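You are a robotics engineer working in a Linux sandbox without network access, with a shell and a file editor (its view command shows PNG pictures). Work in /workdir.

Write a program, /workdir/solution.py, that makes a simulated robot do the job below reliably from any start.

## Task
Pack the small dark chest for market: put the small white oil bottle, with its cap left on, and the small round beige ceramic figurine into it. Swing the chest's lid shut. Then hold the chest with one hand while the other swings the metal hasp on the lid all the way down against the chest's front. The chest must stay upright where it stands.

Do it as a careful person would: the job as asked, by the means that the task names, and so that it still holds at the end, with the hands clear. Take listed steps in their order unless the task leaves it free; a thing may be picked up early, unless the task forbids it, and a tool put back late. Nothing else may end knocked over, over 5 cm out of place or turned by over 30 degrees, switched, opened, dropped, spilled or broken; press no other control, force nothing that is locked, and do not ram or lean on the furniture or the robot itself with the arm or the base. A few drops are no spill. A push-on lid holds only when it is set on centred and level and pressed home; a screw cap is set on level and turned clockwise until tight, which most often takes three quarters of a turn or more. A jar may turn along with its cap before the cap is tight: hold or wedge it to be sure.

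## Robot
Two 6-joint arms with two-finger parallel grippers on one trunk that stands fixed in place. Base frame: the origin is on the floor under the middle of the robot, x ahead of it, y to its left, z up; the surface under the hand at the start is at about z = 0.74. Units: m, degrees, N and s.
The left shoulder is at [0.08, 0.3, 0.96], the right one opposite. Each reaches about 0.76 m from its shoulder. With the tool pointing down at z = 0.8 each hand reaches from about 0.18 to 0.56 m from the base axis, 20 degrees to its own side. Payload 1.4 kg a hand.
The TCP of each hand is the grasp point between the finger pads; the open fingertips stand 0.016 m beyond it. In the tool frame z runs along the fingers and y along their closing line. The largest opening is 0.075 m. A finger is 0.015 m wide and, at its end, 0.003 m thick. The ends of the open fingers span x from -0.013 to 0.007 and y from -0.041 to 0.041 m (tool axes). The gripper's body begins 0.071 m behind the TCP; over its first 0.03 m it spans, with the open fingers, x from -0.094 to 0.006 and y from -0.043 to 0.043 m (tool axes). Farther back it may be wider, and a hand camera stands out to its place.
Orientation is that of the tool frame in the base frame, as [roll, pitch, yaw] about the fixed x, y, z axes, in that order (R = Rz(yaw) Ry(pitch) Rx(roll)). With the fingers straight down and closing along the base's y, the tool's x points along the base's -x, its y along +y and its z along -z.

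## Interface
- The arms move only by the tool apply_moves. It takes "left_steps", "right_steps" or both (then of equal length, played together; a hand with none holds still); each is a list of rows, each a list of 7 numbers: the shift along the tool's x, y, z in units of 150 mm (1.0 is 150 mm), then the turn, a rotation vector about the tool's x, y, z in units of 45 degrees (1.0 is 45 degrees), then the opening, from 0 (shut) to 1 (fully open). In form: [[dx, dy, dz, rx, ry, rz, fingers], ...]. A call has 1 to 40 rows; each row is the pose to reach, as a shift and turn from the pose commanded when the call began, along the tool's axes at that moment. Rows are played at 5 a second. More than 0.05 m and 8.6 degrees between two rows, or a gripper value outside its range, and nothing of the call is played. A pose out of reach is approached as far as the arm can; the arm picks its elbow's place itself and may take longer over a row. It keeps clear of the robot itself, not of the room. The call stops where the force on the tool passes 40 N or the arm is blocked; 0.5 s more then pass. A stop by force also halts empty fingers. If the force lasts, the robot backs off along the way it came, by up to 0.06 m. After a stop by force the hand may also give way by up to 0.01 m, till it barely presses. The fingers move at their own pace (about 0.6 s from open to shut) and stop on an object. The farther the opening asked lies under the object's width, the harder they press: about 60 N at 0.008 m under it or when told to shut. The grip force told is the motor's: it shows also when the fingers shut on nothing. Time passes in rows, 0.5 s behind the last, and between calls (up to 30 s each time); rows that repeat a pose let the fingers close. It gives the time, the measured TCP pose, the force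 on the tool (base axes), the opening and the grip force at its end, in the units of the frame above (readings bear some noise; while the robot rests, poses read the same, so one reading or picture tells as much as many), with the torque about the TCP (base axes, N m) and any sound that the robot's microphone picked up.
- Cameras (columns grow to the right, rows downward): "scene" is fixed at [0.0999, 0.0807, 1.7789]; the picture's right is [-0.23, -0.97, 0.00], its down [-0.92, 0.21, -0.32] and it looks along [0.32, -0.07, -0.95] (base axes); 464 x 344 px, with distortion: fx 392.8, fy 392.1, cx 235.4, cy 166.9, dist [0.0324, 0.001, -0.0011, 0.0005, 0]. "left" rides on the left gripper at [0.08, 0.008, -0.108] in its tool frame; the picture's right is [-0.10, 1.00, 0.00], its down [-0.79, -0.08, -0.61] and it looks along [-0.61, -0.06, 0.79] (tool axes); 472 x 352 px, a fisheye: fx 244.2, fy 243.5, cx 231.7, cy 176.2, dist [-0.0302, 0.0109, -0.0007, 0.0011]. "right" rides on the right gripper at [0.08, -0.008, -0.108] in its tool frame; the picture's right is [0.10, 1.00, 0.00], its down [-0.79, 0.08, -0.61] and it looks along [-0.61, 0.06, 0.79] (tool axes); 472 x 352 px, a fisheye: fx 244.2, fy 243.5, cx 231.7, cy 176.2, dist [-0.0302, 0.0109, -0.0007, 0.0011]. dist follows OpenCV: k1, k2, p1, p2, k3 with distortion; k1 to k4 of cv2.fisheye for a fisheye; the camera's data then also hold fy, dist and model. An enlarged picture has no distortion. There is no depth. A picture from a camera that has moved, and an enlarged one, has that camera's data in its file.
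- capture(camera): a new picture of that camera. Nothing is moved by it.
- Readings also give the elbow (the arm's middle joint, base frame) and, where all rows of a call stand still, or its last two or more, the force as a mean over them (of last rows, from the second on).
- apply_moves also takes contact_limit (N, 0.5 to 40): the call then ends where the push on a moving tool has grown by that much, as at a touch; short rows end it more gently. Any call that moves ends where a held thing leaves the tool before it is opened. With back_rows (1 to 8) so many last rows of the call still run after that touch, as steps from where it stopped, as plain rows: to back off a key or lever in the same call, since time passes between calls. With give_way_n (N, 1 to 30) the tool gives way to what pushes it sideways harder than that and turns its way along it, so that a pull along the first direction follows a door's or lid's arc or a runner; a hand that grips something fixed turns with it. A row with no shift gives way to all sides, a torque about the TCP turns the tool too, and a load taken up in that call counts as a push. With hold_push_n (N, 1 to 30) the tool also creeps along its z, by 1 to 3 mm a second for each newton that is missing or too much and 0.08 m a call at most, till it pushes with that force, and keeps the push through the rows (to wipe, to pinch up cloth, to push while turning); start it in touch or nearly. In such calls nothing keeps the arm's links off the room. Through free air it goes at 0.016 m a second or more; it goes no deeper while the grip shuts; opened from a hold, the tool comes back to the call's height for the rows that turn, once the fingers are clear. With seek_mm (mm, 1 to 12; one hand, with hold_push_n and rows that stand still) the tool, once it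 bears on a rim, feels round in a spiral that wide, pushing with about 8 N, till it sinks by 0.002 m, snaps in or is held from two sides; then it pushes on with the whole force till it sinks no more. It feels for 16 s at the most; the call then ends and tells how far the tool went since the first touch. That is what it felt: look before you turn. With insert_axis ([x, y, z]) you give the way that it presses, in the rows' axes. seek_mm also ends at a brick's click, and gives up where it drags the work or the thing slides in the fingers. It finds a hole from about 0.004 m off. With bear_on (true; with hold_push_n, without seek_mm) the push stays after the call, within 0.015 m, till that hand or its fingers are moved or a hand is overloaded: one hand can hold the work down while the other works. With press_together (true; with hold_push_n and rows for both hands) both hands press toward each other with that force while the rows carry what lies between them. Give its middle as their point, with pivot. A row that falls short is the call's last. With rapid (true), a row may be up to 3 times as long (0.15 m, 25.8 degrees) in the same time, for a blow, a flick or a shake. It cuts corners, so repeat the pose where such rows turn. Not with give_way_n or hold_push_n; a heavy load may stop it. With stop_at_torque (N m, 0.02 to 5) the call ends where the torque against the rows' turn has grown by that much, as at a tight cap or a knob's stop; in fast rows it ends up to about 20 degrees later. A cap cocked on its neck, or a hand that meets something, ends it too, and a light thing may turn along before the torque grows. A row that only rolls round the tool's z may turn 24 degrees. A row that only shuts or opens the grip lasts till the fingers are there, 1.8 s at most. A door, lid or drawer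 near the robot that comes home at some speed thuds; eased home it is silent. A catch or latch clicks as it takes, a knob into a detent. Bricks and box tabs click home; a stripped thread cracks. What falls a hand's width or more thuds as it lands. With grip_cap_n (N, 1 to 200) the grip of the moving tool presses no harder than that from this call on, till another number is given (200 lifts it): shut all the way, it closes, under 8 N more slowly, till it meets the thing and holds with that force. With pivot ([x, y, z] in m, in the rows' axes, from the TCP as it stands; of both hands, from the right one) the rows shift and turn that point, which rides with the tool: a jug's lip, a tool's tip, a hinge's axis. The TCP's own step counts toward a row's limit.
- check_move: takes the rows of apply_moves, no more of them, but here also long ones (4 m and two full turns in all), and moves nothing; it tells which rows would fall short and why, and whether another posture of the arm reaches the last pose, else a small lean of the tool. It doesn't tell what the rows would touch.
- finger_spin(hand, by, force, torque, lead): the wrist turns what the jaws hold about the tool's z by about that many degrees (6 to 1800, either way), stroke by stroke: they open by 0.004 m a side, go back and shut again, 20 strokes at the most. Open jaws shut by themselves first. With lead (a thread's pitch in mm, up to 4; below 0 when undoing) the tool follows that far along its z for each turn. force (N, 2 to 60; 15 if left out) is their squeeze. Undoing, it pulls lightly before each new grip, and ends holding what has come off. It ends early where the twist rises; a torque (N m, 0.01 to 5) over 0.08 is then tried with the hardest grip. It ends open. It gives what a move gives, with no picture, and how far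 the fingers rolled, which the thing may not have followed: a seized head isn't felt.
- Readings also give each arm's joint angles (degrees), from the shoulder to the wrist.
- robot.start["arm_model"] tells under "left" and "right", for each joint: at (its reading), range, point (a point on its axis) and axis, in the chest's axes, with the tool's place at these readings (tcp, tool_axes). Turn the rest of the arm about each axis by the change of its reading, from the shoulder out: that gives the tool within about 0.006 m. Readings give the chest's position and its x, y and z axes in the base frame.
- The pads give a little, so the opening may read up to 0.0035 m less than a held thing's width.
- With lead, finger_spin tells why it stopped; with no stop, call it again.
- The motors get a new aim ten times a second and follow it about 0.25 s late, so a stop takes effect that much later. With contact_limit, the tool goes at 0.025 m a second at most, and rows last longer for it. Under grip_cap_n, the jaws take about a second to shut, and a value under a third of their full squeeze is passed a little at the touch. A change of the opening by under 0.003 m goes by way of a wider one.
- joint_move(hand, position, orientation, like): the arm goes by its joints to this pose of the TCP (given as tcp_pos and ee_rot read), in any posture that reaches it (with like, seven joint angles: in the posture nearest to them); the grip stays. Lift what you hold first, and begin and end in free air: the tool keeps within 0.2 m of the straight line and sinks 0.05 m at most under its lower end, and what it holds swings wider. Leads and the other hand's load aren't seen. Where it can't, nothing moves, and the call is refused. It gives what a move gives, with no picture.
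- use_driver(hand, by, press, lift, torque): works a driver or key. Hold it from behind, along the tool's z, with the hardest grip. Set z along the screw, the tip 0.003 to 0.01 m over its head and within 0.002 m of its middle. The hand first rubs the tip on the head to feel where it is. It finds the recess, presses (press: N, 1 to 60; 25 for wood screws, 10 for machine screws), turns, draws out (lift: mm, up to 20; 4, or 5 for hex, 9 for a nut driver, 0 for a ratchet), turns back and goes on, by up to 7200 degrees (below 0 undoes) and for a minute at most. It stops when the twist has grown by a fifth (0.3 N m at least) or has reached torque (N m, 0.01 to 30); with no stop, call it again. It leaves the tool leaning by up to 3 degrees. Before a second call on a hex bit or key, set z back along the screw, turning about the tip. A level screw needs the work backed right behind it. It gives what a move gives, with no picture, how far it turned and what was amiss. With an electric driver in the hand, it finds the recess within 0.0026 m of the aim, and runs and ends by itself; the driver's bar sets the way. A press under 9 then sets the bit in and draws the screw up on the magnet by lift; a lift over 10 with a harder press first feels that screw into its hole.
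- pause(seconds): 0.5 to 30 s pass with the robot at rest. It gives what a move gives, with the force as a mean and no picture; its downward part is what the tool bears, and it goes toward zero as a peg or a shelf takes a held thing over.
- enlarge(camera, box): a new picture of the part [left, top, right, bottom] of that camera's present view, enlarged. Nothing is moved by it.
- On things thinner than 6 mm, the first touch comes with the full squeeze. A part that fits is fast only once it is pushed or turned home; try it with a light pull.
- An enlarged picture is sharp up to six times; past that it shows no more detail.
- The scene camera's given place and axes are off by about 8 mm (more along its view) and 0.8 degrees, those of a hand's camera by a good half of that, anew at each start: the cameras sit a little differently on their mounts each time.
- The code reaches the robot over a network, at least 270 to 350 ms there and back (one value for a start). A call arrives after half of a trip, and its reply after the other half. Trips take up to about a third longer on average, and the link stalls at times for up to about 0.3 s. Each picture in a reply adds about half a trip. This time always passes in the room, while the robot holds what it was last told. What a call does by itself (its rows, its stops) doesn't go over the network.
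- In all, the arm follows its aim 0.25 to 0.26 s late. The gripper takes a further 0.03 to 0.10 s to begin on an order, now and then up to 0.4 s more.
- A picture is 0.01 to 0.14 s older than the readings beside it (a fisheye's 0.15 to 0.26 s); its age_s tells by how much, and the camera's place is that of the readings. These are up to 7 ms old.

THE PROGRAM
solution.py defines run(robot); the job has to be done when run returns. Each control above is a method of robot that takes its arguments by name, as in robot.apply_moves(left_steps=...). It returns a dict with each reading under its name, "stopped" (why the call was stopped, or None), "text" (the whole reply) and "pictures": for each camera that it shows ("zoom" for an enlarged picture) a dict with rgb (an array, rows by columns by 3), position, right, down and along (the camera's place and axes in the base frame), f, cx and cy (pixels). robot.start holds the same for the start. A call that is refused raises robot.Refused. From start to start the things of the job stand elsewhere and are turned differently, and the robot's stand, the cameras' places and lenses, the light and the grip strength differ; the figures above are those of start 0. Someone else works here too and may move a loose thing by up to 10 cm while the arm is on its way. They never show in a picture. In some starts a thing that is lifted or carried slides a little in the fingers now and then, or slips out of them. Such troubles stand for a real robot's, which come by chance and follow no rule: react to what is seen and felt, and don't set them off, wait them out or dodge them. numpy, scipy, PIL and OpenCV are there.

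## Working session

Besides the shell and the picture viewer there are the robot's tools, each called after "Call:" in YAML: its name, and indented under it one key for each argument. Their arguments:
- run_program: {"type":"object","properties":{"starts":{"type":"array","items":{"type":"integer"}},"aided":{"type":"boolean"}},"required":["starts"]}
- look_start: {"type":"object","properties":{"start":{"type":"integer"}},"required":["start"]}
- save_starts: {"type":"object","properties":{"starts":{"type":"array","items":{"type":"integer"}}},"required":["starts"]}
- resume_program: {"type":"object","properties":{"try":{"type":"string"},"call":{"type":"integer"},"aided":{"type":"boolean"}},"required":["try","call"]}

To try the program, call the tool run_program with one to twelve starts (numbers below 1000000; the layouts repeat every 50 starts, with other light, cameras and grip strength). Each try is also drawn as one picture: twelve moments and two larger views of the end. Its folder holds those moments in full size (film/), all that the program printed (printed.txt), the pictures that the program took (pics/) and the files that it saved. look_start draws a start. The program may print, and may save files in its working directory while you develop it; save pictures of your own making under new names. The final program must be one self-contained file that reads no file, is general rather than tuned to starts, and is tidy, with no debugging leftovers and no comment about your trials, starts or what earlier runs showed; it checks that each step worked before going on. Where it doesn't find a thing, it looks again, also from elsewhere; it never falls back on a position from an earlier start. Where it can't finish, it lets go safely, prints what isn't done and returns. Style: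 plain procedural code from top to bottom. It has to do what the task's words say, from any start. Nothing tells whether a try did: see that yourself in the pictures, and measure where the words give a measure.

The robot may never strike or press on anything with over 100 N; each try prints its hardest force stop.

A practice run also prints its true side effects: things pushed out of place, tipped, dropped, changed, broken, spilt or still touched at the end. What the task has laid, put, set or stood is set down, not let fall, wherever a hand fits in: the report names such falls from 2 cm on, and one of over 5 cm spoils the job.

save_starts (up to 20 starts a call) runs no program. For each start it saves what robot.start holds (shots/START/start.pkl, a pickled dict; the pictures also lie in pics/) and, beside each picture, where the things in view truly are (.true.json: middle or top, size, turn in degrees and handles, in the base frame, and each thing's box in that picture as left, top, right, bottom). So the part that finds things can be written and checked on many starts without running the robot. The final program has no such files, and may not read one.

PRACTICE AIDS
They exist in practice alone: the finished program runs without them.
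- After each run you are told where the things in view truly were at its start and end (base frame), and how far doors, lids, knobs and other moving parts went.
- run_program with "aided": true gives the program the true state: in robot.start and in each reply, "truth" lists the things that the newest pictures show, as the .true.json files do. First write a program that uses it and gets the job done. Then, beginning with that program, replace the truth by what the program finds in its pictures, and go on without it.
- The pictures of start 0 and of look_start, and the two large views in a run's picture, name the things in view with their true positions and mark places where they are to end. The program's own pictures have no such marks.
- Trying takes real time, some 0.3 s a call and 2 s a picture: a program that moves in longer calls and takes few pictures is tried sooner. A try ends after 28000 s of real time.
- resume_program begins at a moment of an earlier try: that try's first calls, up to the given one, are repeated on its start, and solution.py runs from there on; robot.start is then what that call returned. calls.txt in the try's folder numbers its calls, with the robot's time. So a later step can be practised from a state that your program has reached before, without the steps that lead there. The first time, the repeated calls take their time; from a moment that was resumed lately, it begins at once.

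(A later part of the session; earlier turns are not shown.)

```bash
cd /workdir && cat dev/p3_arms.py dev/p4_look.py
```

```text
# ---------------------------------------------------------------- the arms

class Setback(Exception):
    """A step did not work out; the text says what was seen or felt."""


def joints_for(hand, pose):
    """Swing, shoulder, elbow bend, wrist pitch, wrist yaw and roll for a pose; out of reach, the elbow is straight."""
    wrist = out_of(pose, WRIST_IN_TOOL) - ARM_BASE * [1, SIDE[hand], 1]
    axes = yaw(-heading_of(wrist)) @ pose[1]
    pitch, sideways = np.degrees([np.arctan2(axes[0, 2], axes[2, 2]) % (2 * np.pi), np.arcsin(np.clip(axes[1, 2], -1, 1))])
    out = np.hypot(*wrist[:2]) - SHOULDER - LINKS[2] * np.sin(np.radians(pitch))
    up = wrist[2] - LINKS[2] * np.cos(np.radians(pitch))
    bend = np.arccos(np.clip((out ** 2 + up ** 2 - LINKS[0] ** 2 - LINKS[1] ** 2) / (2 * LINKS[0] * LINKS[1]), -1, 1))
    shoulder, bend = np.degrees([np.arctan2(out, up) - np.arctan2(LINKS[1] * np.sin(bend), LINKS[0] + LINKS[1] * np.cos(bend)), bend])
    roll = heading_of(turn([sideways, 0, 0]) @ turn([0, -pitch, 0]) @ axes[:, 0])
    return np.array([heading_of(wrist), shoulder, bend, pitch - shoulder - bend, sideways, roll])


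def pose_for(hand, joints):
    pitches = np.cumsum(joints[1:4])
    reach = [SHOULDER + np.sin(np.radians(pitches)) @ LINKS, 0, np.cos(np.radians(pitches)) @ LINKS]
    axes = yaw(joints[0]) @ turn([0, pitches[2], 0]) @ turn([-joints[4], 0, 0]) @ yaw(joints[5])
    return ARM_BASE * [1, SIDE[hand], 1] + yaw(joints[0]) @ reach - axes @ WRIST_IN_TOOL, axes


def wrist_points(hand, pose):
    """Points on the motor that stands out from the wrist when the tool is at this pose."""
    motor = [(-out, 0.032 * np.cos(a), 0.032 * np.sin(a)) for out in np.linspace(0.035, 0.095, 5) for a in np.radians(range(0, 360, 20))]
    return out_of(pose, WRIST_IN_TOOL + motor @ yaw(joints_for(hand, pose)[5]))


def read_pose(reading, hand):
    return np.array(reading[hand + "_tcp_pos"], float), Rotation.from_euler("xyz", reading[hand + "_ee_rot"], degrees=True).as_matrix()


def true_pose(rig, hand):
    """The hand's reading, corrected by how far off its camera last found it."""
    (position, axes), (shift, swing) = read_pose(rig.reading, hand), rig.drift[hand]
    return position + shift, axes @ swing


def as_read(rig, hand, pose):
    """What the hand will read when it truly is at this pose."""
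    shift, swing = rig.drift[hand]
    return pose[0] - shift, pose[1] @ swing.T


def strain(rig, hand, pose):
    """A cost that grows as a pose brings any joint near its limit or the hand's camera near the robot's body."""
    pose = as_read(rig, hand, pose)
    joints, camera = joints_for(hand, pose), out_of(pose, CAMERA_IN_TOOL)
    room = np.append(np.minimum(joints - LOWEST, HIGHEST - joints), 500 * max(camera[0] - BODY_FRONT, camera[2] - BODY_TOP))
    return 0.08 * np.exp(-room / 6).sum() + (room.min() < 0)


def within_reach(rig, hand, pose):
    """The pose, with the fingers raised or lowered as far as the arm needs to reach it."""
    leans, axis = range(-60, 51, 3), unit(np.cross(pose[0] - ARM_BASE * [1, SIDE[hand], 1], UP))
    poses = [turned(pose, lean * axis, pose[0]) for lean in leans]
    return poses[np.argmin([strain(rig, hand, leaning) + 0.002 * abs(lean) for lean, leaning in zip(leans, poses)])]


def in_steps(paths, step, angle):
    """Paths of equal length, cut alike into steps no longer than given, without their first poses."""
    steps = {hand: [] for hand in paths}
    for legs in zip(*(zip(path, path[1:]) for path in paths.values())):
        count = max(1, int(np.ceil(max(max(np.divide(apart(*leg), (step, angle))) for leg in legs))))
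        for hand, (start, end) in zip(paths, legs):
            swing = turn_of(start[1].T @ end[1])
            steps[hand] += [(start[0] + part * (end[0] - start[0]), start[1] @ turn(part * swing)) for part in np.arange(1, count + 1) / count]
    return steps


def against_friction(rig, hand, poses):
    """Commands for these poses, with each joint led ahead by what it trails in the direction in which it turns."""
    joints = joints_for(hand, read_pose(rig.reading, hand))
    lead = np.clip(joints_for(hand, rig.command[hand]) - joints, -TRAIL - 1, TRAIL + 1)
    commands = [rig.command[hand]]
    for pose in poses:
        before, joints = joints, np.clip(joints_for(hand, as_read(rig, hand, pose)), LOWEST, HIGHEST)
        lead = np.clip(lead + 3 * (joints - before), np.minimum(lead, -TRAIL), np.maximum(lead, TRAIL))
        commands.append(pose_for(hand, joints + lead))
    return commands


def play(rig, commands, **options):
    """Send commands, one per row; a move that is stopped or falls short is a setback."""
    had = {hand: rig.command[hand] for hand in commands}
    rows = {hand + "_steps": [[*shift / 0.15, *turn_of(axes) / 45, rig.opening[hand] / FULL_OPENING]
                              for shift, axes in (seen_from(had[hand], pose) for pose in poses)] for hand, poses in commands.items()}
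    rig.reading = rig.robot.apply_moves(**{name: np.array(steps).tolist() for name, steps in rows.items()}, **options)
    trouble = rig.reading["stopped"]
    for hand, poses in commands.items():
        reached = read_pose(rig.reading, hand)
        fell_short = f"{hand} hand out of reach" in rig.reading["text"] and apart(reached, poses[-1])[0] > 0.012
        rig.command[hand] = reached if rig.reading["stopped"] or fell_short else poses[-1]
        if fell_short:
            trouble = f"the {hand} hand does not reach that far"
    if trouble:
        if "left the tool" in trouble:
            rig.load = None
        raise Setback(f"a move ended early: {trouble}")


def move(rig, paths, step=FAST):
    """Move one hand or both along straight legs, by about step in each row."""
    poses = in_steps({hand: [true_pose(rig, hand)] + path for hand, path in paths.items()}, step, 220 * step)
    commands = in_steps({hand: against_friction(rig, hand, poses[hand]) for hand in paths}, 0.048, 8.4)
    for first in range(0, len(next(iter(commands.values()))), 38):
        play(rig, {hand: part + part[-1:] for hand in paths for part in [commands[hand][first:first + 38]]})


def go(rig, hand, path, step=FAST, tolerance=0.004):
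    """Move one hand, then make up for what it is still short of the last pose."""
    move(rig, {hand: path}, step)
    for _ in range(3):
        distance, angle = apart(true_pose(rig, hand), path[-1])
        if distance < tolerance and angle < 600 * tolerance:
            break
        move(rig, {hand: path[-1:]}, SLOW)
    note('go', hand, (true_pose(rig, hand)[0] - path[-1][0]) * 1000, apart(true_pose(rig, hand), path[-1])[1], _)  # DEV


def set_fingers(rig, hand, opening, **options):
    rig.opening[hand] = min(opening, FULL_OPENING)
    play(rig, {hand: [rig.command[hand]] * 6}, **options)
    return rig.reading[hand + "_opening"]


def off_shoulder(hand, pose):
    """The pose, moved outwards where it comes too near the arm's own shoulder."""
    away = (pose[0] - ARM_BASE * [1, SIDE[hand], 1]) * [1, 1, 0]
    return shifted(pose, unit(away) * max(SHOULDER_ROOM - np.linalg.norm(away), 0))


def route(rig, hand, goal, height):
    """A way to the goal that rises to this height and, where it comes near the chest, keeps in front of the open lid."""
    start = true_pose(rig, hand)
    ends = np.maximum(into(rig.chest, [start[0], goal[0]]), [-9, -9, height])
    in_front = np.clip(ends, [-9, -0.17, 0], [-0.03, 0.17, 9])
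    needed = (ends[:, 0] > -0.03) & (np.ptp(in_front[:, 1]) > 0.03)
    points = out_of(rig.chest, [ends[0], *in_front[needed], ends[1]])
    parts = np.append(0, np.cumsum(np.linalg.norm(np.diff(points, axis=0), axis=1) + 1e-6))
    way = [(point, start[1] @ turn(part / parts[-1] * turn_of(start[1].T @ goal[1]))) for point, part in zip(points, parts)]
    return [within_reach(rig, hand, off_shoulder(hand, pose)) for pose in way[:1] + in_steps({hand: way}, 0.06, 20)[hand]] + [goal]


def rest_pose(hand):
    """Out of the scene camera's view, high over the table."""
    return np.array([0.22, 0.52 * SIDE[hand], TABLE + 0.22]), aim(45 * SIDE[hand], 20)


def rest(rig, hand):
    if apart(true_pose(rig, hand), rest_pose(hand))[0] > 0.05:
        move(rig, {hand: route(rig, hand, rest_pose(hand), 0.22)})


# ---------------------------------------------------------------- looking

def as_truly_taken(rig, camera, picture, reading):
    """A picture whose camera was placed by this reading, with that camera put where it now truly is."""
    if camera == "scene":
        return taken_from(picture, chain(rig.mount[camera], camera_frame(picture)))
    in_tool = chain(rig.mount[camera], seen_from(read_pose(reading, camera), camera_frame(picture)))
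    return taken_from(picture, chain(true_pose(rig, camera), in_tool))


def whole_view(rig, camera):
    return as_truly_taken(rig, camera, rig.robot.capture(camera=camera)["pictures"][camera], rig.reading)


def close_view(rig, camera, centre, radius):
    lens = as_truly_taken(rig, camera, rig.robot.start["pictures"][camera], rig.robot.start)
    size = np.array(lens["rgb"].shape[1::-1])
    half = min(lens["f"] * np.arctan2(radius, np.linalg.norm(centre - lens["position"])), size[1] / 2 - 1)
    middle = np.clip(project(lens, centre), half, size - half)
    box = [int(edge) for edge in (*(middle - half), *(middle + half))]
    return as_truly_taken(rig, camera, rig.robot.enlarge(camera=camera, box=box)["pictures"]["zoom"], rig.reading)


def behind_hand(rig, camera, picture, also=()):
    """What a hand itself hides from its camera."""
    if camera == "scene":
        return cover(picture, [], 0)
    opening = rig.reading[camera + "_opening"]
    parts = [finger_points(opening, 1), finger_points(opening, -1), palm_points(), *also]
    return cover(picture, [out_of(true_pose(rig, camera), part) for part in parts], 0.8)


def calibrate(rig, hand):
    """Find how the hand's camera sits on its mount from where it sees the open fingers against the table."""
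    side, best = SIDE[hand], 0.0
    outline = finger_outline(FULL_OPENING)
    for place in (None, (-0.02, 0.24 * side, 0.22), (0.0, 0.3 * side, 0.2), (-0.04, 0.17 * side, 0.22)):
        if place is None:
            picture, tool = rig.robot.start["pictures"][hand], read_pose(rig.robot.start, hand)
        else:
            view = within_reach(rig, hand, chain(rig.chest, (np.array(place), aim(10 * side, 5))))
            move(rig, {hand: route(rig, hand, view, 0.22)})
            picture, tool = rig.robot.capture(camera=hand)["pictures"][hand], read_pose(rig.reading, hand)
        image = lightness(picture)
        _, pose, _ = search(picture, image, lambda eye: outline, [tool], 24, 2)[0]
        pose = shifted(tool, out_of(pose, [0, 0, -0.02]) - out_of(tool, [0, 0, -0.02]))
        for reach in (10, 4):
            pose, share, _ = fit(picture, image, lambda eye: outline, pose, tool, picture["position"], 0.005, 0.4, reach)
        note('mount', hand, seen_from(pose, tool)[0] * 1000, share)  # DEV
        if share > best:
            best, rig.mount[hand] = share, seen_from(pose, tool)
        if best > 0.88:
            break
    rest(rig, hand)
    if best < 0.6:
        raise Setback(f"the {hand} camera does not make out its fingers")


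def find_chest(rig):
    """Locate the chest and its lid with the scene camera: near where it was last seen, else anywhere in front of the robot.

    The chest stands level on the table, so how far it seems not to is put down to the camera's mount.
    """
    def best_fit(picture, guesses, lids, span, stride):
        image, fits = lightness(picture), []
        for lid in lids:
            outline = partial(chest_outline, lid=lid)
            for _, pose, guess in search(picture, image, outline, guesses, span, stride)[:4]:
                pose = stood_like(picture, pose, guess, [0, 0, 0.1])
                fits.append((*fit(picture, image, outline, pose, pose, pose[0], (0.02, 0.02, 0.015), (0.8, 0.8, 10), 2 * stride), lid))
        note('lids', [(f[3], f[1], f[2]) for f in fits[::len(fits) // len(lids)]])  # DEV
        pose, share, _, lid = max(fits, key=lambda result: result[1] * result[2])
        return pose, (np.array([*pose[0][:2], TABLE]), yaw(heading_of(pose[1][:, 0]))), share, lid

    for attempt in range(3):
        guess = rig.chest
        if guess is None or attempt:
            picture = whole_view(rig, "scene")
            guesses = [(np.array([x, y, TABLE]), yaw(angle)) for x in (0.38, 0.58) for y in (-0.2, 0.0, 0.2) for angle in range(-60, 61, 10)]
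            guess = best_fit(picture, guesses, {rig.lid, LID_OPEN}, int(0.12 * picture["f"]), 2)[1]
        picture = close_view(rig, "scene", out_of(guess, [0.02, 0, 0.1]), 0.15)
        seen, level, share, lid = best_fit(picture, [guess], (LID_OPEN, 90, 80, 70, 0), 24, 4)
        note('scene chest', level[0] * 1000, heading_of(level[1][:, 0]), share, lid)  # DEV
        if share > 0.62:
            rig.chest, rig.lid, rig.mount["scene"] = level, lid, chain(level, seen_from(seen, rig.mount["scene"]))
            return
    raise Setback("the chest is not to be seen")


def hasp_looks_down(rig, camera):
    """Whether no other angle of the hasp on the shut lid fits this camera's picture better than flat against the front."""
    picture = close_view(rig, camera, out_of(rig.chest, [-DEPTH - 0.01, 0, 0.125]), 0.06)
    image, hidden, angles = lightness(picture), behind_hand(rig, camera, picture), np.arange(0, HASP_OPEN + 1, 1.5)
    span = 2 if camera == "scene" else 6
    found = [search(picture, np.dstack([image, -image]), hasp_outline, [chain(rig.chest, hasp_frame(0, angle))], span, 2, hidden) for angle in angles]
    scores = np.array([best[0][0] if best else 0.0 for best in found])
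    note('hasp', camera, angles[np.argmax(scores)], np.array(scores[:12]), max(scores[12:]))  # DEV
    show(picture, hasp_outline, found[np.argmax(scores)][0][1], hidden)  # DEV
    return scores[angles < HASP_DOWN].max() > scores.max() - 0.3


def sight_chest(rig, hand):
    """Correct the hand's readings by where its camera sees the chest. Tells whether it did see it."""
    outline, picture, tool = partial(chest_outline, lid=rig.lid), whole_view(rig, hand), true_pose(rig, hand)
    load = [out_of(rig.load.pose, part) for part in thing_parts(rig.load.thing)] if rig.load and rig.load.hand == hand else []
    image, hidden, eye = lightness(picture), behind_hand(rig, hand, picture, load), picture["position"]
    guesses = [turned(rig.chest, roll * unit(rig.chest[0] + 0.1 * UP - eye), eye) for roll in (-4, 0, 4)]
    poses = [rig.chest] + [pose for _, pose, _ in search(picture, image, outline, guesses, 48, 3, hidden)]
    fits = [fit(picture, image, outline, pose, rig.chest, tool[0], 0.012, 4, 8, hidden) for pose in poses]
    pose, share, hits = max(fits, key=lambda result: result[1] * result[2])
    tool, read = chain(rig.chest, seen_from(pose, tool)), read_pose(rig.reading, hand)
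    distance, angle = apart(read, tool)
    note('sight chest', hand, (tool[0] - true_pose(rig, hand)[0]) * 1000, turn_of(tool[1] @ true_pose(rig, hand)[1].T), share, hits)  # DEV
    show(picture, outline, pose, hidden)  # DEV
    if share < 0.4 + np.dot(apart(true_pose(rig, hand), tool), (2, 0.012)) or hits < 22 or distance > 0.07 or angle > 14:
        return False
    rig.drift[hand] = tool[0] - read[0], read[1].T @ tool[1]
    return True


def must_sight_chest(rig, hand):
    if not sight_chest(rig, hand):
        raise Setback(f"the {hand} camera does not see the chest where it should be")


def sight_thing(rig, camera, thing, guesses, leeway, depth_spread, turn_spread, inside=False):
    """The thing's pose in a close view, within about leeway of one of the guesses, or None if it is not there.

    Inside the chest, only what shows through its opening counts.
    """
    outline, middle = partial(thing_outline, thing=thing), [0, 0, thing.height / 2]
    centre = np.mean([out_of(guess, middle) for guess in guesses], 0)
    picture = close_view(rig, camera, centre, 0.055 + leeway)
    image, hidden = contrasts(picture, thing), behind_hand(rig, camera, picture)
    if inside:
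        rim = [(x, y, RIM) for x in np.linspace(-1, 1, 5) * (DEPTH - WALL - 0.002) for y in np.linspace(-1, 1, 5) * (WIDTH - WALL - 0.002)]
        hidden |= ~cover(picture, [out_of(rig.chest, rim)], 0)
    span = int(leeway * picture["f"] / np.linalg.norm(centre - picture["position"]))
    fits = []
    for _, pose, guess in [(0, guesses[0], guesses[0])] + search(picture, image, outline, guesses, span, 3, hidden)[:4]:
        for reach in (12, 5):
            pose, share, hits = fit(picture, image, outline, pose, guess, out_of(guess, middle), (leeway, leeway, depth_spread), turn_spread, reach, hidden)
        fits.append((pose, share, hits))
    pose, share, hits = max(fits, key=lambda result: result[1] * result[2])
    note('sight', thing.name, camera, (pose[0] * 1000, pose[1][:, 2]), share, hits, 'inside' if inside else '')  # DEV
    show(picture, outline, pose, hidden)  # DEV
    return pose if share > 0.48 and hits > 18 else None


def resting_poses(thing, mark_at):
    """The ways in which the thing can rest, upright first; mark_at tells where its coloured mark is if that is at a given height."""
    lying = [(thing.lying[0] * UP, yaw(angle) @ turn([0, thing.lying[1], 0])) for angle in range(0, 360, 20)]
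    marks = [(pose, out_of(pose, thing.mark[1] * UP)) for pose in [(np.zeros(3), np.eye(3))] + lying]
    return [shifted(pose, mark_at(mark[2]) - mark) for pose, mark in marks]


def is_upright(pose):
    return pose[1][2, 2] > 0.7


def at_rest(thing, pose):
    """The pose, turned about the place of the grip until the thing stands upright or lies with its own x pointing down."""
    axes = np.eye(3) if is_upright(pose) else yaw(heading_of(pose[1][:, 2])) @ turn([0, thing.lying[1], 0])
    return out_of(pose, thing.grip_height * UP) - thing.grip_height * axes[:, 2], axes


def is_inside(rig, pose):
    return bool(np.all(abs(into(rig.chest, pose[0])[:2]) < [DEPTH, WIDTH]))


def look_inside(rig, camera, thing):
    """The thing's pose in the open chest as one camera sees it, or None."""
    guesses = resting_poses(thing, lambda height: out_of(rig.chest, [0, 0, FLOOR + height]))
    pose = sight_thing(rig, camera, thing, guesses[:1], 0.05, 0.003, 3, inside=True)
    return pose or sight_thing(rig, camera, thing, guesses[1:], 0.05, 0.005, (5, 5, 8), inside=True)


def look_for(rig, camera, thing):
    """The thing's pose on the table as one camera sees it, or None."""
    picture = whole_view(rig, camera)
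    distance = picture["position"][2] - TABLE - thing.mark[1]
    checked = 0
    for pixel in spots(unlike(picture, thing), thing.mark[0] * picture["f"] / distance):
        guesses = resting_poses(thing, lambda height: at_height(picture, sight_line(picture, pixel), TABLE + height))
        if 0.2 < guesses[0][0][0] < 0.8 and apart(guesses[0], rig.chest)[0] < 0.45 and not is_inside(rig, guesses[0]) and checked < 6:
            checked += 1
            pose = sight_thing(rig, camera, thing, guesses, 0.02, 0.012, (1, 1, 8))
            if pose:
                return shifted(pose, (TABLE - min(out_of(pose, np.vstack(thing_parts(thing)))[:, 2])) * UP)
    return None


def find_thing(rig, thing):
    """Look for the thing with the scene camera, then with the hands' cameras from a few places; once lifted, it may be in the chest."""
    def look(camera):
        return (thing.name in rig.lifted and look_inside(rig, camera, thing)) or look_for(rig, camera, thing)

    pose = look("scene")
    for hand, place, heading in [(hand, (x, y * side, 0.22), -turn_in * side) for x, y, turn_in in ((-0.1, 0.17, 0), (-0.01, 0.0, 80), (0.0, 0.26, 0))
                                 for hand, side in SIDE.items()]:
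        if pose:
            break
        view = within_reach(rig, hand, chain(rig.chest, (np.array(place), aim(heading, 0))))
        if strain(rig, hand, view) < 0.5:
            move(rig, {hand: route(rig, hand, view, 0.22)})
            sight_chest(rig, hand)
            pose = look(hand)
            rest(rig, hand)
    if not pose:
        raise Setback(f"the {thing.name} is not to be seen")
    pose = pose if is_inside(rig, pose) else at_rest(thing, pose)
    rig.seen[thing.name] = thing, pose
    rig.first_seen.setdefault(thing.name, pose[0])
    return pose
```

```bash
cd /workdir && cat dev/p5_plan.py
```

```text
# ---------------------------------------------------------------- choosing grips and places

def overlap(rig, points, margin, apart_from):
    """How far sets of points (in the chest's frame) would have to rise to clear the table, the open chest and the other thing.

    Whatever stands there is taken as wider by the margin.
    """
    x, y, z = np.moveaxis(points, -1, 0)
    beside = abs(y) < WIDTH + margin
    hollow = (abs(x) < DEPTH - WALL - margin) & (abs(y) < WIDTH - WALL - margin)
    height = np.where(hollow, FLOOR, RIM * (beside & (abs(x) < DEPTH + margin)))
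    lid = RIM + (x - DEPTH + margin) / np.tan(np.radians(LID_OPEN - 90))
    hasp = np.interp(x + margin, [0.077, 0.105], [0.249, 0.278])
    lid = np.minimum(lid, np.where(abs(y) < HASP_HALF_WIDTH + margin, hasp, 0.24))
    height = np.where(beside & (x > DEPTH - margin) & (x < 0.115 + margin), lid, height)
    for thing, pose in rig.seen.values():
        if thing is not apart_from:
            pose = seen_from(rig.chest, pose)
            radii, levels = np.vstack(thing.rings).T
            for level in np.linspace(0.015, thing.height, 6):
                centre, radius = out_of(pose, [0, 0, level]), np.interp(level - 0.007, levels, radii)
                near = np.hypot(x - centre[0], y - centre[1]) < radius + margin
                height = np.where(near, np.maximum(height, centre[2] + radius * np.hypot(*pose[1][:2, 2])), height)
    return (height - z).max(-1)


def hand_points(opening):
    camera = [(x, y, z) for x in (0.065, 0.1) for y in (-0.025, 0.025) for z in (-0.095, -0.135)]
    return np.vstack([finger_points(opening, 1), finger_points(opening, -1), palm_points(), camera])


def plan_release(rig, hand, thing, held, opening):
    """The tool's pose in which a thing held like this comes nearest to standing on the chest's floor, with a cost.

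    The thing goes to its own spot, unless something is in the way there.
    """
    body = out_of(held, np.vstack(thing_parts(thing))[::2])
    points = np.vstack([hand_points(opening + RELEASE), body])
    upright = turn(turn_between(aim(0, 30) @ held[1][:, 2], UP)) @ aim(0, 30)
    shifts = np.array([(x, y, 0) for x in np.arange(-0.016, 0.009, 0.004) for y in np.arange(-0.004, 0.009, 0.004)])
    best = np.inf, None
    for spot, extra in ((thing.spot, 0), (thing.spot * [1, -1.3], 0.04)):
        for heading, lean in product((0, -5, 5, -10, 10, *range(20, 91, 14), *range(-20, -91, -14)), (0, -4, 4, -8, 8, -12, 12)):
            axes = yaw(heading) @ turn([0, -lean, 0]) @ upright
            middle = axes @ out_of(held, [0, 0, thing.height / 2])
            position = np.array([*spot - middle[:2], FLOOR - (body @ axes.T)[:, 2].min()])
            cost = extra + 0.0006 * abs(lean) + strain(rig, hand, chain(rig.chest, (position + 0.01 * UP, axes)))
            if cost < best[0]:
                wrist = into(rig.chest, wrist_points(hand, chain(rig.chest, (position, axes))))
                placed = np.vstack([out_of((position, axes), points), wrist]) + shifts[:, None]
                falls = [np.maximum(overlap(rig, placed, margin, thing), 0) for margin in (0.0025, 0.006)]
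                costs = cost + 0.7 * falls[0] + 0.3 * falls[1] + 0.3 * np.linalg.norm(shifts, axis=1)
                choice = costs.argmin()
                if costs[choice] < best[0]:
                    best = costs[choice], chain(rig.chest, (position + shifts[choice] + falls[0][choice] * UP, axes))
    return best


def crowding(rig, hand, pose, points, thing):
    """A cost for how close the wrist and these points of the tool come to the table, the chest or the other thing."""
    placed = into(rig.chest, np.vstack([out_of(pose, points), wrist_points(hand, pose)]))
    return sum(cost * (overlap(rig, placed, margin, thing) > 0) for margin, cost in ((0.004, 0.5), (0.012, 0.02), (0.025, 0.005)))


def outward(hand, point):
    return heading_of(point - ARM_BASE * [1, SIDE[hand], 1])


def plan_set_down(rig, hand, thing, held, near):
    """The tool's pose in which a thing held like this stands on the table, near a point or where it first stood, with a cost.

    Where the hand cannot stand it up, it is laid crosswise to the arm: from there it can.
    """
    body = out_of(held, np.vstack(thing_parts(thing))[::2])
    points = np.vstack([hand_points(thing.grip_width + CLEARANCE), body])
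    slant = np.degrees(np.arctan2(-held[1][0, 2], -held[1][2, 2]))
    spots = [near[:2] + shift for shift in ((0, 0), (0.02, 0.045), (0.02, -0.045))] + [rig.first_seen[thing.name][:2]]
    best = np.inf, None
    for lean, spot, swing in product((0, 8, thing.most_lean, thing.lying[1]), spots, range(-105, 106, 15)):
        cost = 0.1 * np.linalg.norm(spot - near[:2]) + (0.001 * lean + 0.00005 * abs(swing) if lean < 45 else 0.15 + 0.001 * abs(abs(swing) - 90))
        if cost < best[0]:
            axes = aim(outward(hand, np.append(spot, 0)) + swing, slant - lean * np.sign(slant))
            middle = axes @ out_of(held, [0, 0, thing.height / 2])
            pose = np.array([*spot - middle[:2], TABLE - (body @ axes.T)[:, 2].min()]), axes
            cost += strain(rig, hand, pose)
            if cost < best[0]:
                best = min(best, (cost + crowding(rig, hand, shifted(pose, 0.002 * UP), points, thing), pose), key=lambda option: option[0])
    return best


def grip_on(thing, place, heading, tilt):
    """The tool's pose for a grip, given in the thing's frame; on a lying thing it is raised for the fingertips to clear the table."""
    axes = place[1] @ aim(heading, tilt)
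    grip = out_of(place, [0, 0, thing.grip_height]) - axes @ PADS, axes
    ground = out_of(place, np.vstack(thing_parts(thing)))[:, 2].min()
    lowest = out_of(grip, hand_points(thing.grip_width + CLEARANCE))[:, 2].min()
    return shifted(grip, np.clip(ground + 0.003 - lowest, 0, 0.008) * UP)


def plan_grip(rig, thing, place, hands):
    """The hand and the pose with which the thing is best picked up: to go into the chest if it stands, else to be stood up."""
    points = hand_points(thing.grip_width + CLEARANCE)
    level = shifted(place, (TABLE - out_of(place, np.vstack(thing_parts(thing)))[:, 2].min()) * UP)
    middle = out_of(place, [0, 0, thing.height / 2])
    options = []
    for hand, tilt in product(hands, range(25, 56, 5) if is_upright(place) else (62, 70, 78, 86, 100, 115, 130, -50, -60, -70, -85)):
        if is_upright(place):
            later, _ = plan_release(rig, hand, thing, seen_from(grip_on(thing, place, 0, tilt), place), thing.grip_width)
            headings = [(outward(hand, middle) + swing, 0.00005 * abs(swing)) for swing in range(-75, 76, 15)]
        else:
            later, _ = plan_set_down(rig, hand, thing, seen_from(grip_on(thing, place, 180 * (tilt < 0), tilt), place), middle)
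            headings = [(180 * (tilt < 0) + lean, 0.001 * abs(lean)) for lean in range(-24, 25, 8)]
        for heading, cost in headings:
            grip = grip_on(thing, place, heading, tilt)
            cost += later + strain(rig, hand, grip) + crowding(rig, hand, shifted(grip, level[0] - place[0]), points, thing)
            options.append((cost, hand, grip, tilt))
    cost, hand, grip, tilt = min(options, key=lambda option: option[0])
    note('plan grip', thing.name, hand, cost, joints_for(hand, grip), heading_of(grip[1][:, 2]), tilt)  # DEV
    if cost > 0.5:
        raise Setback(f"no hand can get at the {thing.name}")
    return hand, grip


def easiest(rig, hand, path_for, headings, tilts):
    """Of the paths for these headings (turned towards the other arm) and tilts, the one that suits the arm best; earlier ones are preferred."""
    options = []
    for rank, heading in enumerate(headings):
        for order, tilt in enumerate(tilts):
            path = [chain(rig.chest, pose) for pose in path_for(SIDE[hand], aim(-SIDE[hand] * heading, tilt))]
            options.append((max(strain(rig, hand, pose) for pose in path) + 0.004 * (rank + order), path))
    return min(options, key=lambda option: option[0])


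def pushing_lid(side, axes):
    """A fingertip on the back of the lid, beside the hasp, pushes it over."""
    points = [out_of(lid_frame(angle), [-0.075, 0.05 * side, 0.043]) for angle in LID_ANGLES]
    points[0] = points[0] + [0.02, 0, 0]
    return [(point - axes @ [0, 0, 0.01], axes) for point in points]


def lowering_lid(side, axes):
    """Shut fingers, laid flat under the raised hasp, go ahead of the pushed lid, take its weight and let it down."""
    axes = axes @ yaw(-90 * side)
    angles = [*np.minimum(LID_ANGLES - 9, 70), *range(40, -11, -5)]
    points = [out_of(hasp_frame(angle, HASP_OPEN), [0.002, 0, -0.038]) for angle in angles]
    return [(point - axes @ [-0.017, -0.005 * side, 0.004], axes) for point in points + [points[-1] + [0, 0.06 * side, 0]]]


def holding_chest(side, axes):
    """Open fingers over the chest's top back corner: one lies against the back wall, the other on the lid."""
    axes = min((axes @ yaw(roll) for roll in range(-90, 91, 2)), key=lambda rolled: abs(rolled[:, 0] @ unit(np.array([-0.048, 0, 0.059]))))
    fingers = sorted((finger_points(FULL_OPENING, finger) @ axes.T for finger in (1, -1)), key=lambda points: points[:, 2].mean())
    position = np.array([DEPTH, side * (WIDTH - 0.025), RIM]) - fingers[0][np.argmin(side * fingers[0][:, 1])]
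    along, above = np.array(LID_SECTION).T
    for _ in range(2):
        lower, upper = (points[abs(points[:, 1]) < WIDTH] for points in (fingers[0] + position, fingers[1] + position))
        position[0] += DEPTH - lower[:, 0].min()
        position[2] += (RIM + 0.001 + np.interp(DEPTH - upper[:, 0], along, above) - upper[:, 2]).max()
    return [(position + shift, axes) for shift in ([0.025, 0.06 * side, 0.025], [0.02, 0, 0.02], [-0.002, 0, 0], [-0.003, 0, -0.015])]


def swinging_hasp(side, axes):
    """A fingertip comes down on the hasp from above and leads it most of the way round its pivot."""
    points = [out_of(hasp_frame(0, angle), [-0.003, 0, -0.036]) for angle in range(125, 19, -15)]
    return [(point - axes @ TIP, axes) for point in [points[0] + [0, 0, 0.035]] + points]


def pressing_hasp(side, axes):
    """The finger's slanted edge pushes the hasp's lip straight at the chest's front."""
    lip = out_of(hasp_frame(0, 0), [-HASP_LIP, 0, -HASP_LENGTH])
    return [(lip + shift - axes @ [-0.014, 0, 0.007], axes) for shift in ([-0.045, 0, 0.02], [-0.04, 0, 0], [0.003, 0, 0])]


def plan_closing(rig, front, back):
    """The cost and the paths for shutting the lid and the hasp with one hand in front of the chest and the other at its back."""
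    plans = {"push": easiest(rig, back, pushing_lid, (65, 75, 55, 45), (70, 80, 60, 90, 50)),
             "hold": easiest(rig, back, holding_chest, (70, 80, 60, 50, 40), (80, 90, 70, 60)),
             "lower": easiest(rig, front, lowering_lid, (48, 56, 40, 64), (85, 77, 70)),
             "swing": easiest(rig, front, swinging_hasp, (35, 25, 45, 55, 65), (50, 60, 70, 40)),
             "press": easiest(rig, front, pressing_hasp, (35, 25, 45, 55, 65), (55, 62, 70, 50))}
    return SimpleNamespace(cost=sum(cost for cost, _ in plans.values()), front=front, back=back,
                           costs={name: round(float(cost), 3) for name, (cost, _) in plans.items()},  # DEV
                           **{name: path for name, (_, path) in plans.items()})
```

```bash
cd /workdir && cat dev/p6_job.py dev/tail.py; cat build.py sm.py
```

```text
# ---------------------------------------------------------------- the job

def get_ready(rig):
    """Clear the scene camera's view, find the chest and learn how the hands' cameras sit."""
    move(rig, {hand: [shifted(true_pose(rig, hand), (TABLE + 0.2 - true_pose(rig, hand)[0][2]) * UP), rest_pose(hand)] for hand in SIDE})
    find_chest(rig)
    for hand in SIDE:
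        calibrate(rig, hand)


def pick_up(rig, thing, place):
    hand, grip = plan_grip(rig, thing, place, SIDE)
    rig.opening[hand] = thing.grip_width + CLEARANCE
    move(rig, {hand: route(rig, hand, within_reach(rig, hand, shifted(grip, 0.09 * UP)), 0.2)})
    sight_chest(rig, hand)
    place = sight_thing(rig, hand, thing, [place], 0.035, 0.008, (2, 2, 8))
    if place is None:
        raise Setback(f"the {thing.name} is no longer where it was seen")
    place = at_rest(thing, place)
    rig.seen[thing.name] = thing, place
    _, grip = plan_grip(rig, thing, place, [hand])
    for height in (0.035, 0.0):
        go(rig, hand, [shifted(grip, height * UP)], CARRY)
        seen = sight_thing(rig, hand, thing, [place], 0.015, 0.006, 2)
        if seen is None:
            raise Setback(f"the {thing.name} is no longer where it was seen")
        grip, place = shifted(grip, out_of(seen, [0, 0, thing.grip_height]) - out_of(place, [0, 0, thing.grip_height])), seen
    go(rig, hand, [grip], SLOW, 0.002)
    held = seen_from(true_pose(rig, hand), place)
    width = set_fingers(rig, hand, 0.0, grip_cap_n=GRIP_FORCE)
    note('gripped', width, held[0] * 1000, held[1][:, 2])  # DEV
    if abs(width - thing.grip_width) > 0.009:
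        set_fingers(rig, hand, thing.grip_width + CLEARANCE)
        raise Setback(f"the fingers closed to {1000 * width:.0f} mm, which does not fit the {thing.name}")
    rig.load = SimpleNamespace(hand=hand, thing=thing, pose=shifted(held, [0, -out_of(held, [0, 0, thing.grip_height])[1], 0]))
    rig.lifted.add(thing.name)
    move(rig, {hand: [shifted(grip, 0.03 * UP)]}, SLOW)
    check_load(rig)


def check_load(rig):
    """Make sure that the fingers still hold their thing, and see how it now sits in them."""
    load = rig.load
    if rig.reading[load.hand + "_opening"] < 0.004:
        rig.load = None
        raise Setback(f"the {load.thing.name} has slipped out of the fingers")
    tool = true_pose(rig, load.hand)
    seen = sight_thing(rig, load.hand, load.thing, [chain(tool, load.pose)], 0.008, 0.006, 2.5)
    if seen is not None:
        note('held', (seen_from(tool, seen)[0] - load.pose[0]) * 1000, seen_from(tool, seen)[1][:, 2], rig.reading[load.hand + "_opening"])  # DEV
        load.pose = seen_from(tool, seen)


def let_go(rig, opening):
    """Open the fingers and take the hand straight up and away."""
    load, tool = rig.load, true_pose(rig, rig.load.hand)
    rig.seen[load.thing.name], rig.load = (load.thing, chain(tool, load.pose)), None
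    note('letgo', load.thing.name)  # DEV
    set_fingers(rig, load.hand, opening)
    move(rig, {load.hand: [shifted(tool, 0.1 * UP)]}, 0.01)
    sight_chest(rig, load.hand)  # DEV
    rest(rig, load.hand)


def set_down(rig):
    """Put the held thing back on the table, upright if the hand can."""
    hand, thing = rig.load.hand, rig.load.thing
    near = out_of(rig.seen[thing.name][1], thing.height / 2 * UP)
    _, release = plan_set_down(rig, hand, thing, rig.load.pose, near)
    height = 0.11 if apart(true_pose(rig, hand), release)[0] < 0.11 else 0.24
    move(rig, {hand: route(rig, hand, shifted(release, 0.03 * UP), height)}, CARRY)
    sight_chest(rig, hand)
    check_load(rig)
    cost, release = plan_set_down(rig, hand, thing, rig.load.pose, near)  # DEV
    note('set down', cost, chain(release, rig.load.pose)[0] * 1000, chain(release, rig.load.pose)[1][:, 2], joints_for(hand, release))  # DEV
    _, release = plan_set_down(rig, hand, thing, rig.load.pose, near)
    go(rig, hand, route(rig, hand, shifted(release, 0.02 * UP), true_pose(rig, hand)[0][2] - TABLE), 0.01)
    go(rig, hand, [shifted(release, -0.003 * UP)], 0.003)
    let_go(rig, thing.grip_width + CLEARANCE)


def put_in(rig):
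    hand, thing = rig.load.hand, rig.load.thing
    width = rig.reading[hand + "_opening"]
    _, release = plan_release(rig, hand, thing, rig.load.pose, width)
    base = chain(release, rig.load.pose)[0][2] - TABLE
    above = shifted(release, (RIM + 0.03 - base) * UP)
    move(rig, {hand: route(rig, hand, above, above[0][2] - TABLE)}, CARRY)
    must_sight_chest(rig, hand)
    check_load(rig)
    _, release = plan_release(rig, hand, thing, rig.load.pose, width)
    note('release', into(rig.chest, chain(release, rig.load.pose)[0]) * 1000, heading_of(release[1][:, 2]), np.degrees(np.arccos(-release[1][2, 2])))  # DEV
    for height in (RIM + 0.015 - base, 0.07, 0.03, 0.012):
        go(rig, hand, [shifted(release, height * UP)], 0.01, 0.003)
        sight_chest(rig, hand)
    go(rig, hand, [release], SLOW, 0.003)
    sight_chest(rig, hand)  # DEV
    let_go(rig, rig.reading[hand + "_opening"] + RELEASE)


def pack(rig, thing):
    """Go on until the thing is seen in the chest; one that has fallen over is stood up first."""
    for _ in range(5):
        if rig.load is None:
            find_chest(rig)
            place = find_thing(rig, thing)
            if is_inside(rig, place):
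                look_for(rig, "scene", thing)  # DEV
                return
            pick_up(rig, thing, place)
        if is_upright(rig.seen[thing.name][1]):
            put_in(rig)
        else:
            set_down(rig)
    raise Setback(f"the {thing.name} is not in the chest")


def choose_roles(rig):
    plan = min((plan_closing(rig, *hands) for hands in (("right", "left"), ("left", "right"))), key=lambda plan: plan.cost)
    note('roles', plan.front, plan.costs)  # DEV
    return plan


def along_chest(rig, pose, shift):
    return shifted(pose, rig.chest[1] @ shift)


def shut_lid(rig):
    find_chest(rig)
    if rig.lid == 0:
        return
    plan = choose_roles(rig)
    front, back = plan.front, plan.back
    for hand, first, shifts in ((back, plan.push[0], ([0.01, 0.1 * SIDE[back], 0.02], [0.01, 0.04 * SIDE[back], 0.0])),
                                (front, plan.lower[0], ([-0.06, 0.03 * SIDE[front], 0.0],))):
        rig.opening[hand] = 0.0
        for shift in shifts:
            staging = within_reach(rig, hand, along_chest(rig, first, shift))
            move(rig, {hand: route(rig, hand, staging, 0.2) if shift is shifts[0] else [staging]})
            must_sight_chest(rig, hand)
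        go(rig, hand, [first], CARRY)
    move(rig, {back: plan.push[1:], front: plan.lower[1:len(plan.push)]}, SLOW)
    move(rig, {back: [along_chest(rig, plan.push[-1], [0.02, 0.1 * SIDE[back], 0.02])]})
    move(rig, {front: plan.lower[len(plan.push):-5]}, SLOW)
    move(rig, {front: plan.lower[-5:-2]}, CREEP)
    move(rig, {front: plan.lower[-2:]}, CARRY)
    for hand in SIDE:
        rest(rig, hand)
    find_chest(rig)
    if rig.lid:
        raise Setback("the lid is still open")


def bear_on_chest(rig, hand, pose):
    """Lower the hand towards a pose inside the lid, and on until the chest is felt to keep it from there."""
    for depth in (0.0, 0.008, 0.016, 0.024):
        move(rig, {hand: [shifted(pose, -depth * UP)]}, SLOW)
        note('hold', (true_pose(rig, hand)[0] - pose[0] + depth * UP) * 1000, np.array(rig.reading[hand + "_wrist_force"]))  # DEV
        if true_pose(rig, hand)[0][2] - pose[0][2] + depth > 0.01:
            return
    raise Setback(f"the {hand} hand does not come to bear on the chest")


def swing_hasp(rig):
    find_chest(rig)
    rig.opening = dict.fromkeys(SIDE, 0.0)
    plan = choose_roles(rig)
    front, back = plan.front, plan.back
    rig.opening[back] = FULL_OPENING
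    move(rig, {back: route(rig, back, plan.hold[0], 0.22)})
    must_sight_chest(rig, back)
    go(rig, back, plan.hold[1:2], CARRY)
    sight_chest(rig, back)
    move(rig, {front: route(rig, front, within_reach(rig, front, along_chest(rig, plan.swing[0], [-0.03, 0, 0])), 0.22)})
    must_sight_chest(rig, front)
    go(rig, front, plan.swing[:1], CARRY)
    sight_chest(rig, front)
    go(rig, back, plan.hold[2:3], SLOW)
    bear_on_chest(rig, back, plan.hold[3])
    move(rig, {front: plan.swing[1:]}, SLOW)
    go(rig, front, plan.press[:2], CARRY)
    sight_chest(rig, front)
    go(rig, front, plan.press[1:2], SLOW, 0.002)
    move(rig, {front: plan.press[2:]}, 0.004)
    note('press', (true_pose(rig, front)[0] - plan.press[2][0]) * 1000)  # DEV
    move(rig, {front: plan.press[1:2]}, CARRY)
    sight_chest(rig, front)
    hasp_looks_down(rig, front)
    move(rig, {back: plan.hold[1::-1]}, CARRY)
    for hand in SIDE:
        rest(rig, hand)
    find_chest(rig)
    if not hasp_looks_down(rig, "scene"):
        raise Setback("the hasp still stands off the chest's front")


def back_off(rig):
    """After a setback, take the hands up and out of the way; one that carries something stays high near the chest."""
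    for hand in SIDE:
        tool = true_pose(rig, hand)
        if rig.load and rig.load.hand == hand:
            move(rig, {hand: [within_reach(rig, hand, shifted(tool, (TABLE + 0.25 - tool[0][2]) * UP))]}, CARRY)
        elif rig.chest is not None:
            if tool[1][2, 2] > -0.6 and strain(rig, hand, chain(tool, (-0.04 * UP, np.eye(3)))) < 0.5:
                move(rig, {hand: [chain(tool, (-0.04 * UP, np.eye(3)))]}, CARRY)
            rest(rig, hand)


def give_up(rig):
    """Set down whatever is held and take the hands away."""
    for step in (back_off, set_down, back_off):
        try:
            if rig.load or step is back_off:
                step(rig)
        except (Setback, rig.robot.Refused) as setback:
            print(f"letting go: {setback}")


def run(robot):
    robot = watched(robot)  # DEV
    rig = SimpleNamespace(robot=robot, reading=robot.start, chest=None, lid=LID_OPEN, seen={}, first_seen={}, lifted=set(), load=None,
                          command={hand: read_pose(robot.start, hand) for hand in SIDE},
                          opening={hand: FULL_OPENING for hand in SIDE},
                          drift={hand: (np.zeros(3), np.eye(3)) for hand in SIDE},
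                          mount={camera: (np.zeros(3), np.eye(3)) for camera in (*SIDE, "scene")})
    robot.rig = rig  # DEV
    steps = [("finding the chest", get_ready, ()), ("packing the bottle", pack, (BOTTLE,)), ("packing the figurine", pack, (FIGURINE,)),
             ("shutting the lid", shut_lid, ()), ("swinging the hasp down", swing_hasp, ())]
    for number, (name, step, arguments) in enumerate(steps):
        note('=====', name)  # DEV
        for attempt in range(ATTEMPTS):
            try:
                if attempt:
                    back_off(rig)
                step(rig, *arguments)
                break
            except (Setback, robot.Refused) as setback:
                print(f"{name}: {setback}")
                note('!!!!!', name, str(setback))  # DEV
        else:
            give_up(rig)
            print("Not done:", ", ".join(name for name, _, _ in steps[number:]))
            return
    print("Done.")


import pickle, time
DEV = SimpleNamespace(n=0, shown=0, log=[], state=None, t=0.0)
def fmt(a):
    if isinstance(a, (tuple, list)): return '(' + ' '.join(fmt(x) for x in a) + ')'
    if isinstance(a, np.ndarray): return '[' + ' '.join(('%.1f' if abs(a).max() > 2 else '%.3f') % x for x in a.ravel()) + ']'
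    if isinstance(a, (float, np.floating)): return '%.3g' % a
    return str(a)
def note(*a):
    open('notes.txt', 'a').write('%d t%.0f ' % (DEV.n, DEV.t) + ' '.join(fmt(x) for x in a) + '\n')
def show(pic, outline, pose, hidden):
    im = (255 * (pic['rgb'] / 255.) ** .65).astype('uint8')
    if hidden is not None: im[hidden, 0] = np.minimum(255, im[hidden, 0].astype(int) + 30)
    if pose is not None:
        for p in draw_outline(pic, outline, pose, hidden)[1]: cv2.circle(im, tuple(np.round(p * 8).astype(int)), 7, (0, 255, 0), -1, cv2.LINE_AA, 3)
    cv2.putText(im, str(DEV.n), (4, 20), 0, .7, (255, 255, 0), 2)
    cv2.imwrite('v%03d.jpg' % DEV.n, im[..., ::-1])
_sight_thing = sight_thing
def sight_thing(rig, *a, **k):
    pickle.dump((DEV.n + 1, a, k), open('sights.pkl', 'ab'))
    return _sight_thing(rig, *a, **k)
class watched:
    def __init__(s, robot):
        s.rb = robot; s.start = robot.start; s.Refused = robot.Refused; s.rig = None; s.T = {}; s.last = {}
        s.keep('start', {}, robot.start)
    def keep(s, name, k, r):
        state = None if s.rig is None else {a: b for a, b in vars(s.rig).items() if a not in ('robot', 'reading')}
        pickle.dump((DEV.n, name, k, r, state), open('log.pkl', 'ab'))
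        DEV.t = r.get('time', DEV.t)
        for l in r.get('text', '').split('\n'):
            if 'heard' in l or 'out of reach' in l: note('SOUND', l[:250])
        if r.get('stopped'): note('STOP', r['stopped'])
        s.T.update({t['name']: t for t in r.get('truth', [])})
        if 'small dark chest' in s.T:
            c = s.T['small dark chest']; R = yaw(c['yaw'] + 90); C = (np.array([*c['centre'][:2], TABLE]) + R @ [0.006, 0, 0], R)
            now = {'chest': '%s yaw %s tilt %s' % (fmt(C[0] * 1000), c['yaw'] + 90, c['tilt'])}
            for n, key in (('small oil bottle', 'bottle'), ('cream hen figurine', 'fig')):
                if n in s.T: now[key] = '%s tilt %s' % (fmt(into(C, s.T[n]['centre']) * 1000), s.T[n]['tilt'])
            for n in ('chest lid', 'chest hasp'):
                if n in s.T: now[n[6:]] = str(s.T[n]['now'])
            new = {a: b for a, b in now.items() if s.last.get(a) != b}; s.last = now
            if new: note('      TRUTH', *[a + ' ' + b for a, b in new.items()])
    def __getattr__(s, name):
        def call(**k):
            r = getattr(s.rb, name)(**k); DEV.n += 1; s.keep(name, k, r)
            return r
        return call
import glob,sys
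src=''.join(open(f).read() for f in sorted(glob.glob('/workdir/dev/p[0-9]_*.py')))
if sys.argv[1:]==['final']: src=''.join(l for l in src.splitlines(True) if not l.rstrip().endswith('# DEV'))
else: src+=open('/workdir/dev/tail.py').read()
compile(src,'solution.py','exec'); open('/workdir/solution.py','w').write(src); print(len(src.splitlines()),'lines')
"short summary of runs: python3 sm.py PREFIX"
import sys,glob,re
for d in sorted(glob.glob('/workdir/runs/%s_start*'%sys.argv[1]),key=lambda d:int(d.split('start')[-1])):
    N=open(d+'/notes.txt',errors='ignore').read().splitlines(); out=[]; tilt=0; chest=[]; z={}; 
    for l in N:
        w=l.split(); n=w[0]
        if 'TRUTH' in l:
            m=re.search(r'chest \[(\S+) (\S+) \S+\] yaw (\S+) tilt (\d+)',l)
            if m:
                chest.append((float(m[1]),float(m[2]),float(m[3])))
                if int(m[4])>tilt: tilt=int(m[4]); out.append('TILT%d@%s'%(tilt,n))
            for k in('bottle','fig'):
                m=re.search(k+r' \[(\S+) (\S+) (\S+)\] tilt (\d+)',l)
                if m: z[k]=(float(m[3]),int(m[4]))
        elif '!!!!!' in l: out.append('\n   !%s %s\n  '%(n,l.split('!!!!!')[1][:150]))
        elif 'SOUND' in l: out.append('%s@%s'%('thud' if 'thud' in l else l[l.find('(row'):][:90],n))
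        elif w[2]=='release': out.append('rel'+''.join(l.split('release')[1].replace('.0','')))
        elif w[2]=='letgo': k='bottle' if w[3]=='bottle' else 'fig'; out.append('z%.0f/t%d'%(z[k][0]-(48 if k=='bottle' else 44),z[k][1]) if k in z else '')
        elif w[2]=='hold': out.append('hold'+l.split('hold')[1].split(']')[0]+']')
        elif w[2]=='hasp': out.append('h'+w[4])
        elif w[2]=='set': out.append('\n   setdown@'+n+l.split('down')[1][:80]+'\n  ')
    mv=max((abs(c[0]-chest[0][0])+abs(c[1]-chest[0][1]) for c in chest),default=0)
    print(d.split('/')[-1],open(d+'/printed.txt').read().splitlines()[-1][:40],'moved%.0f'%mv,*out)
```

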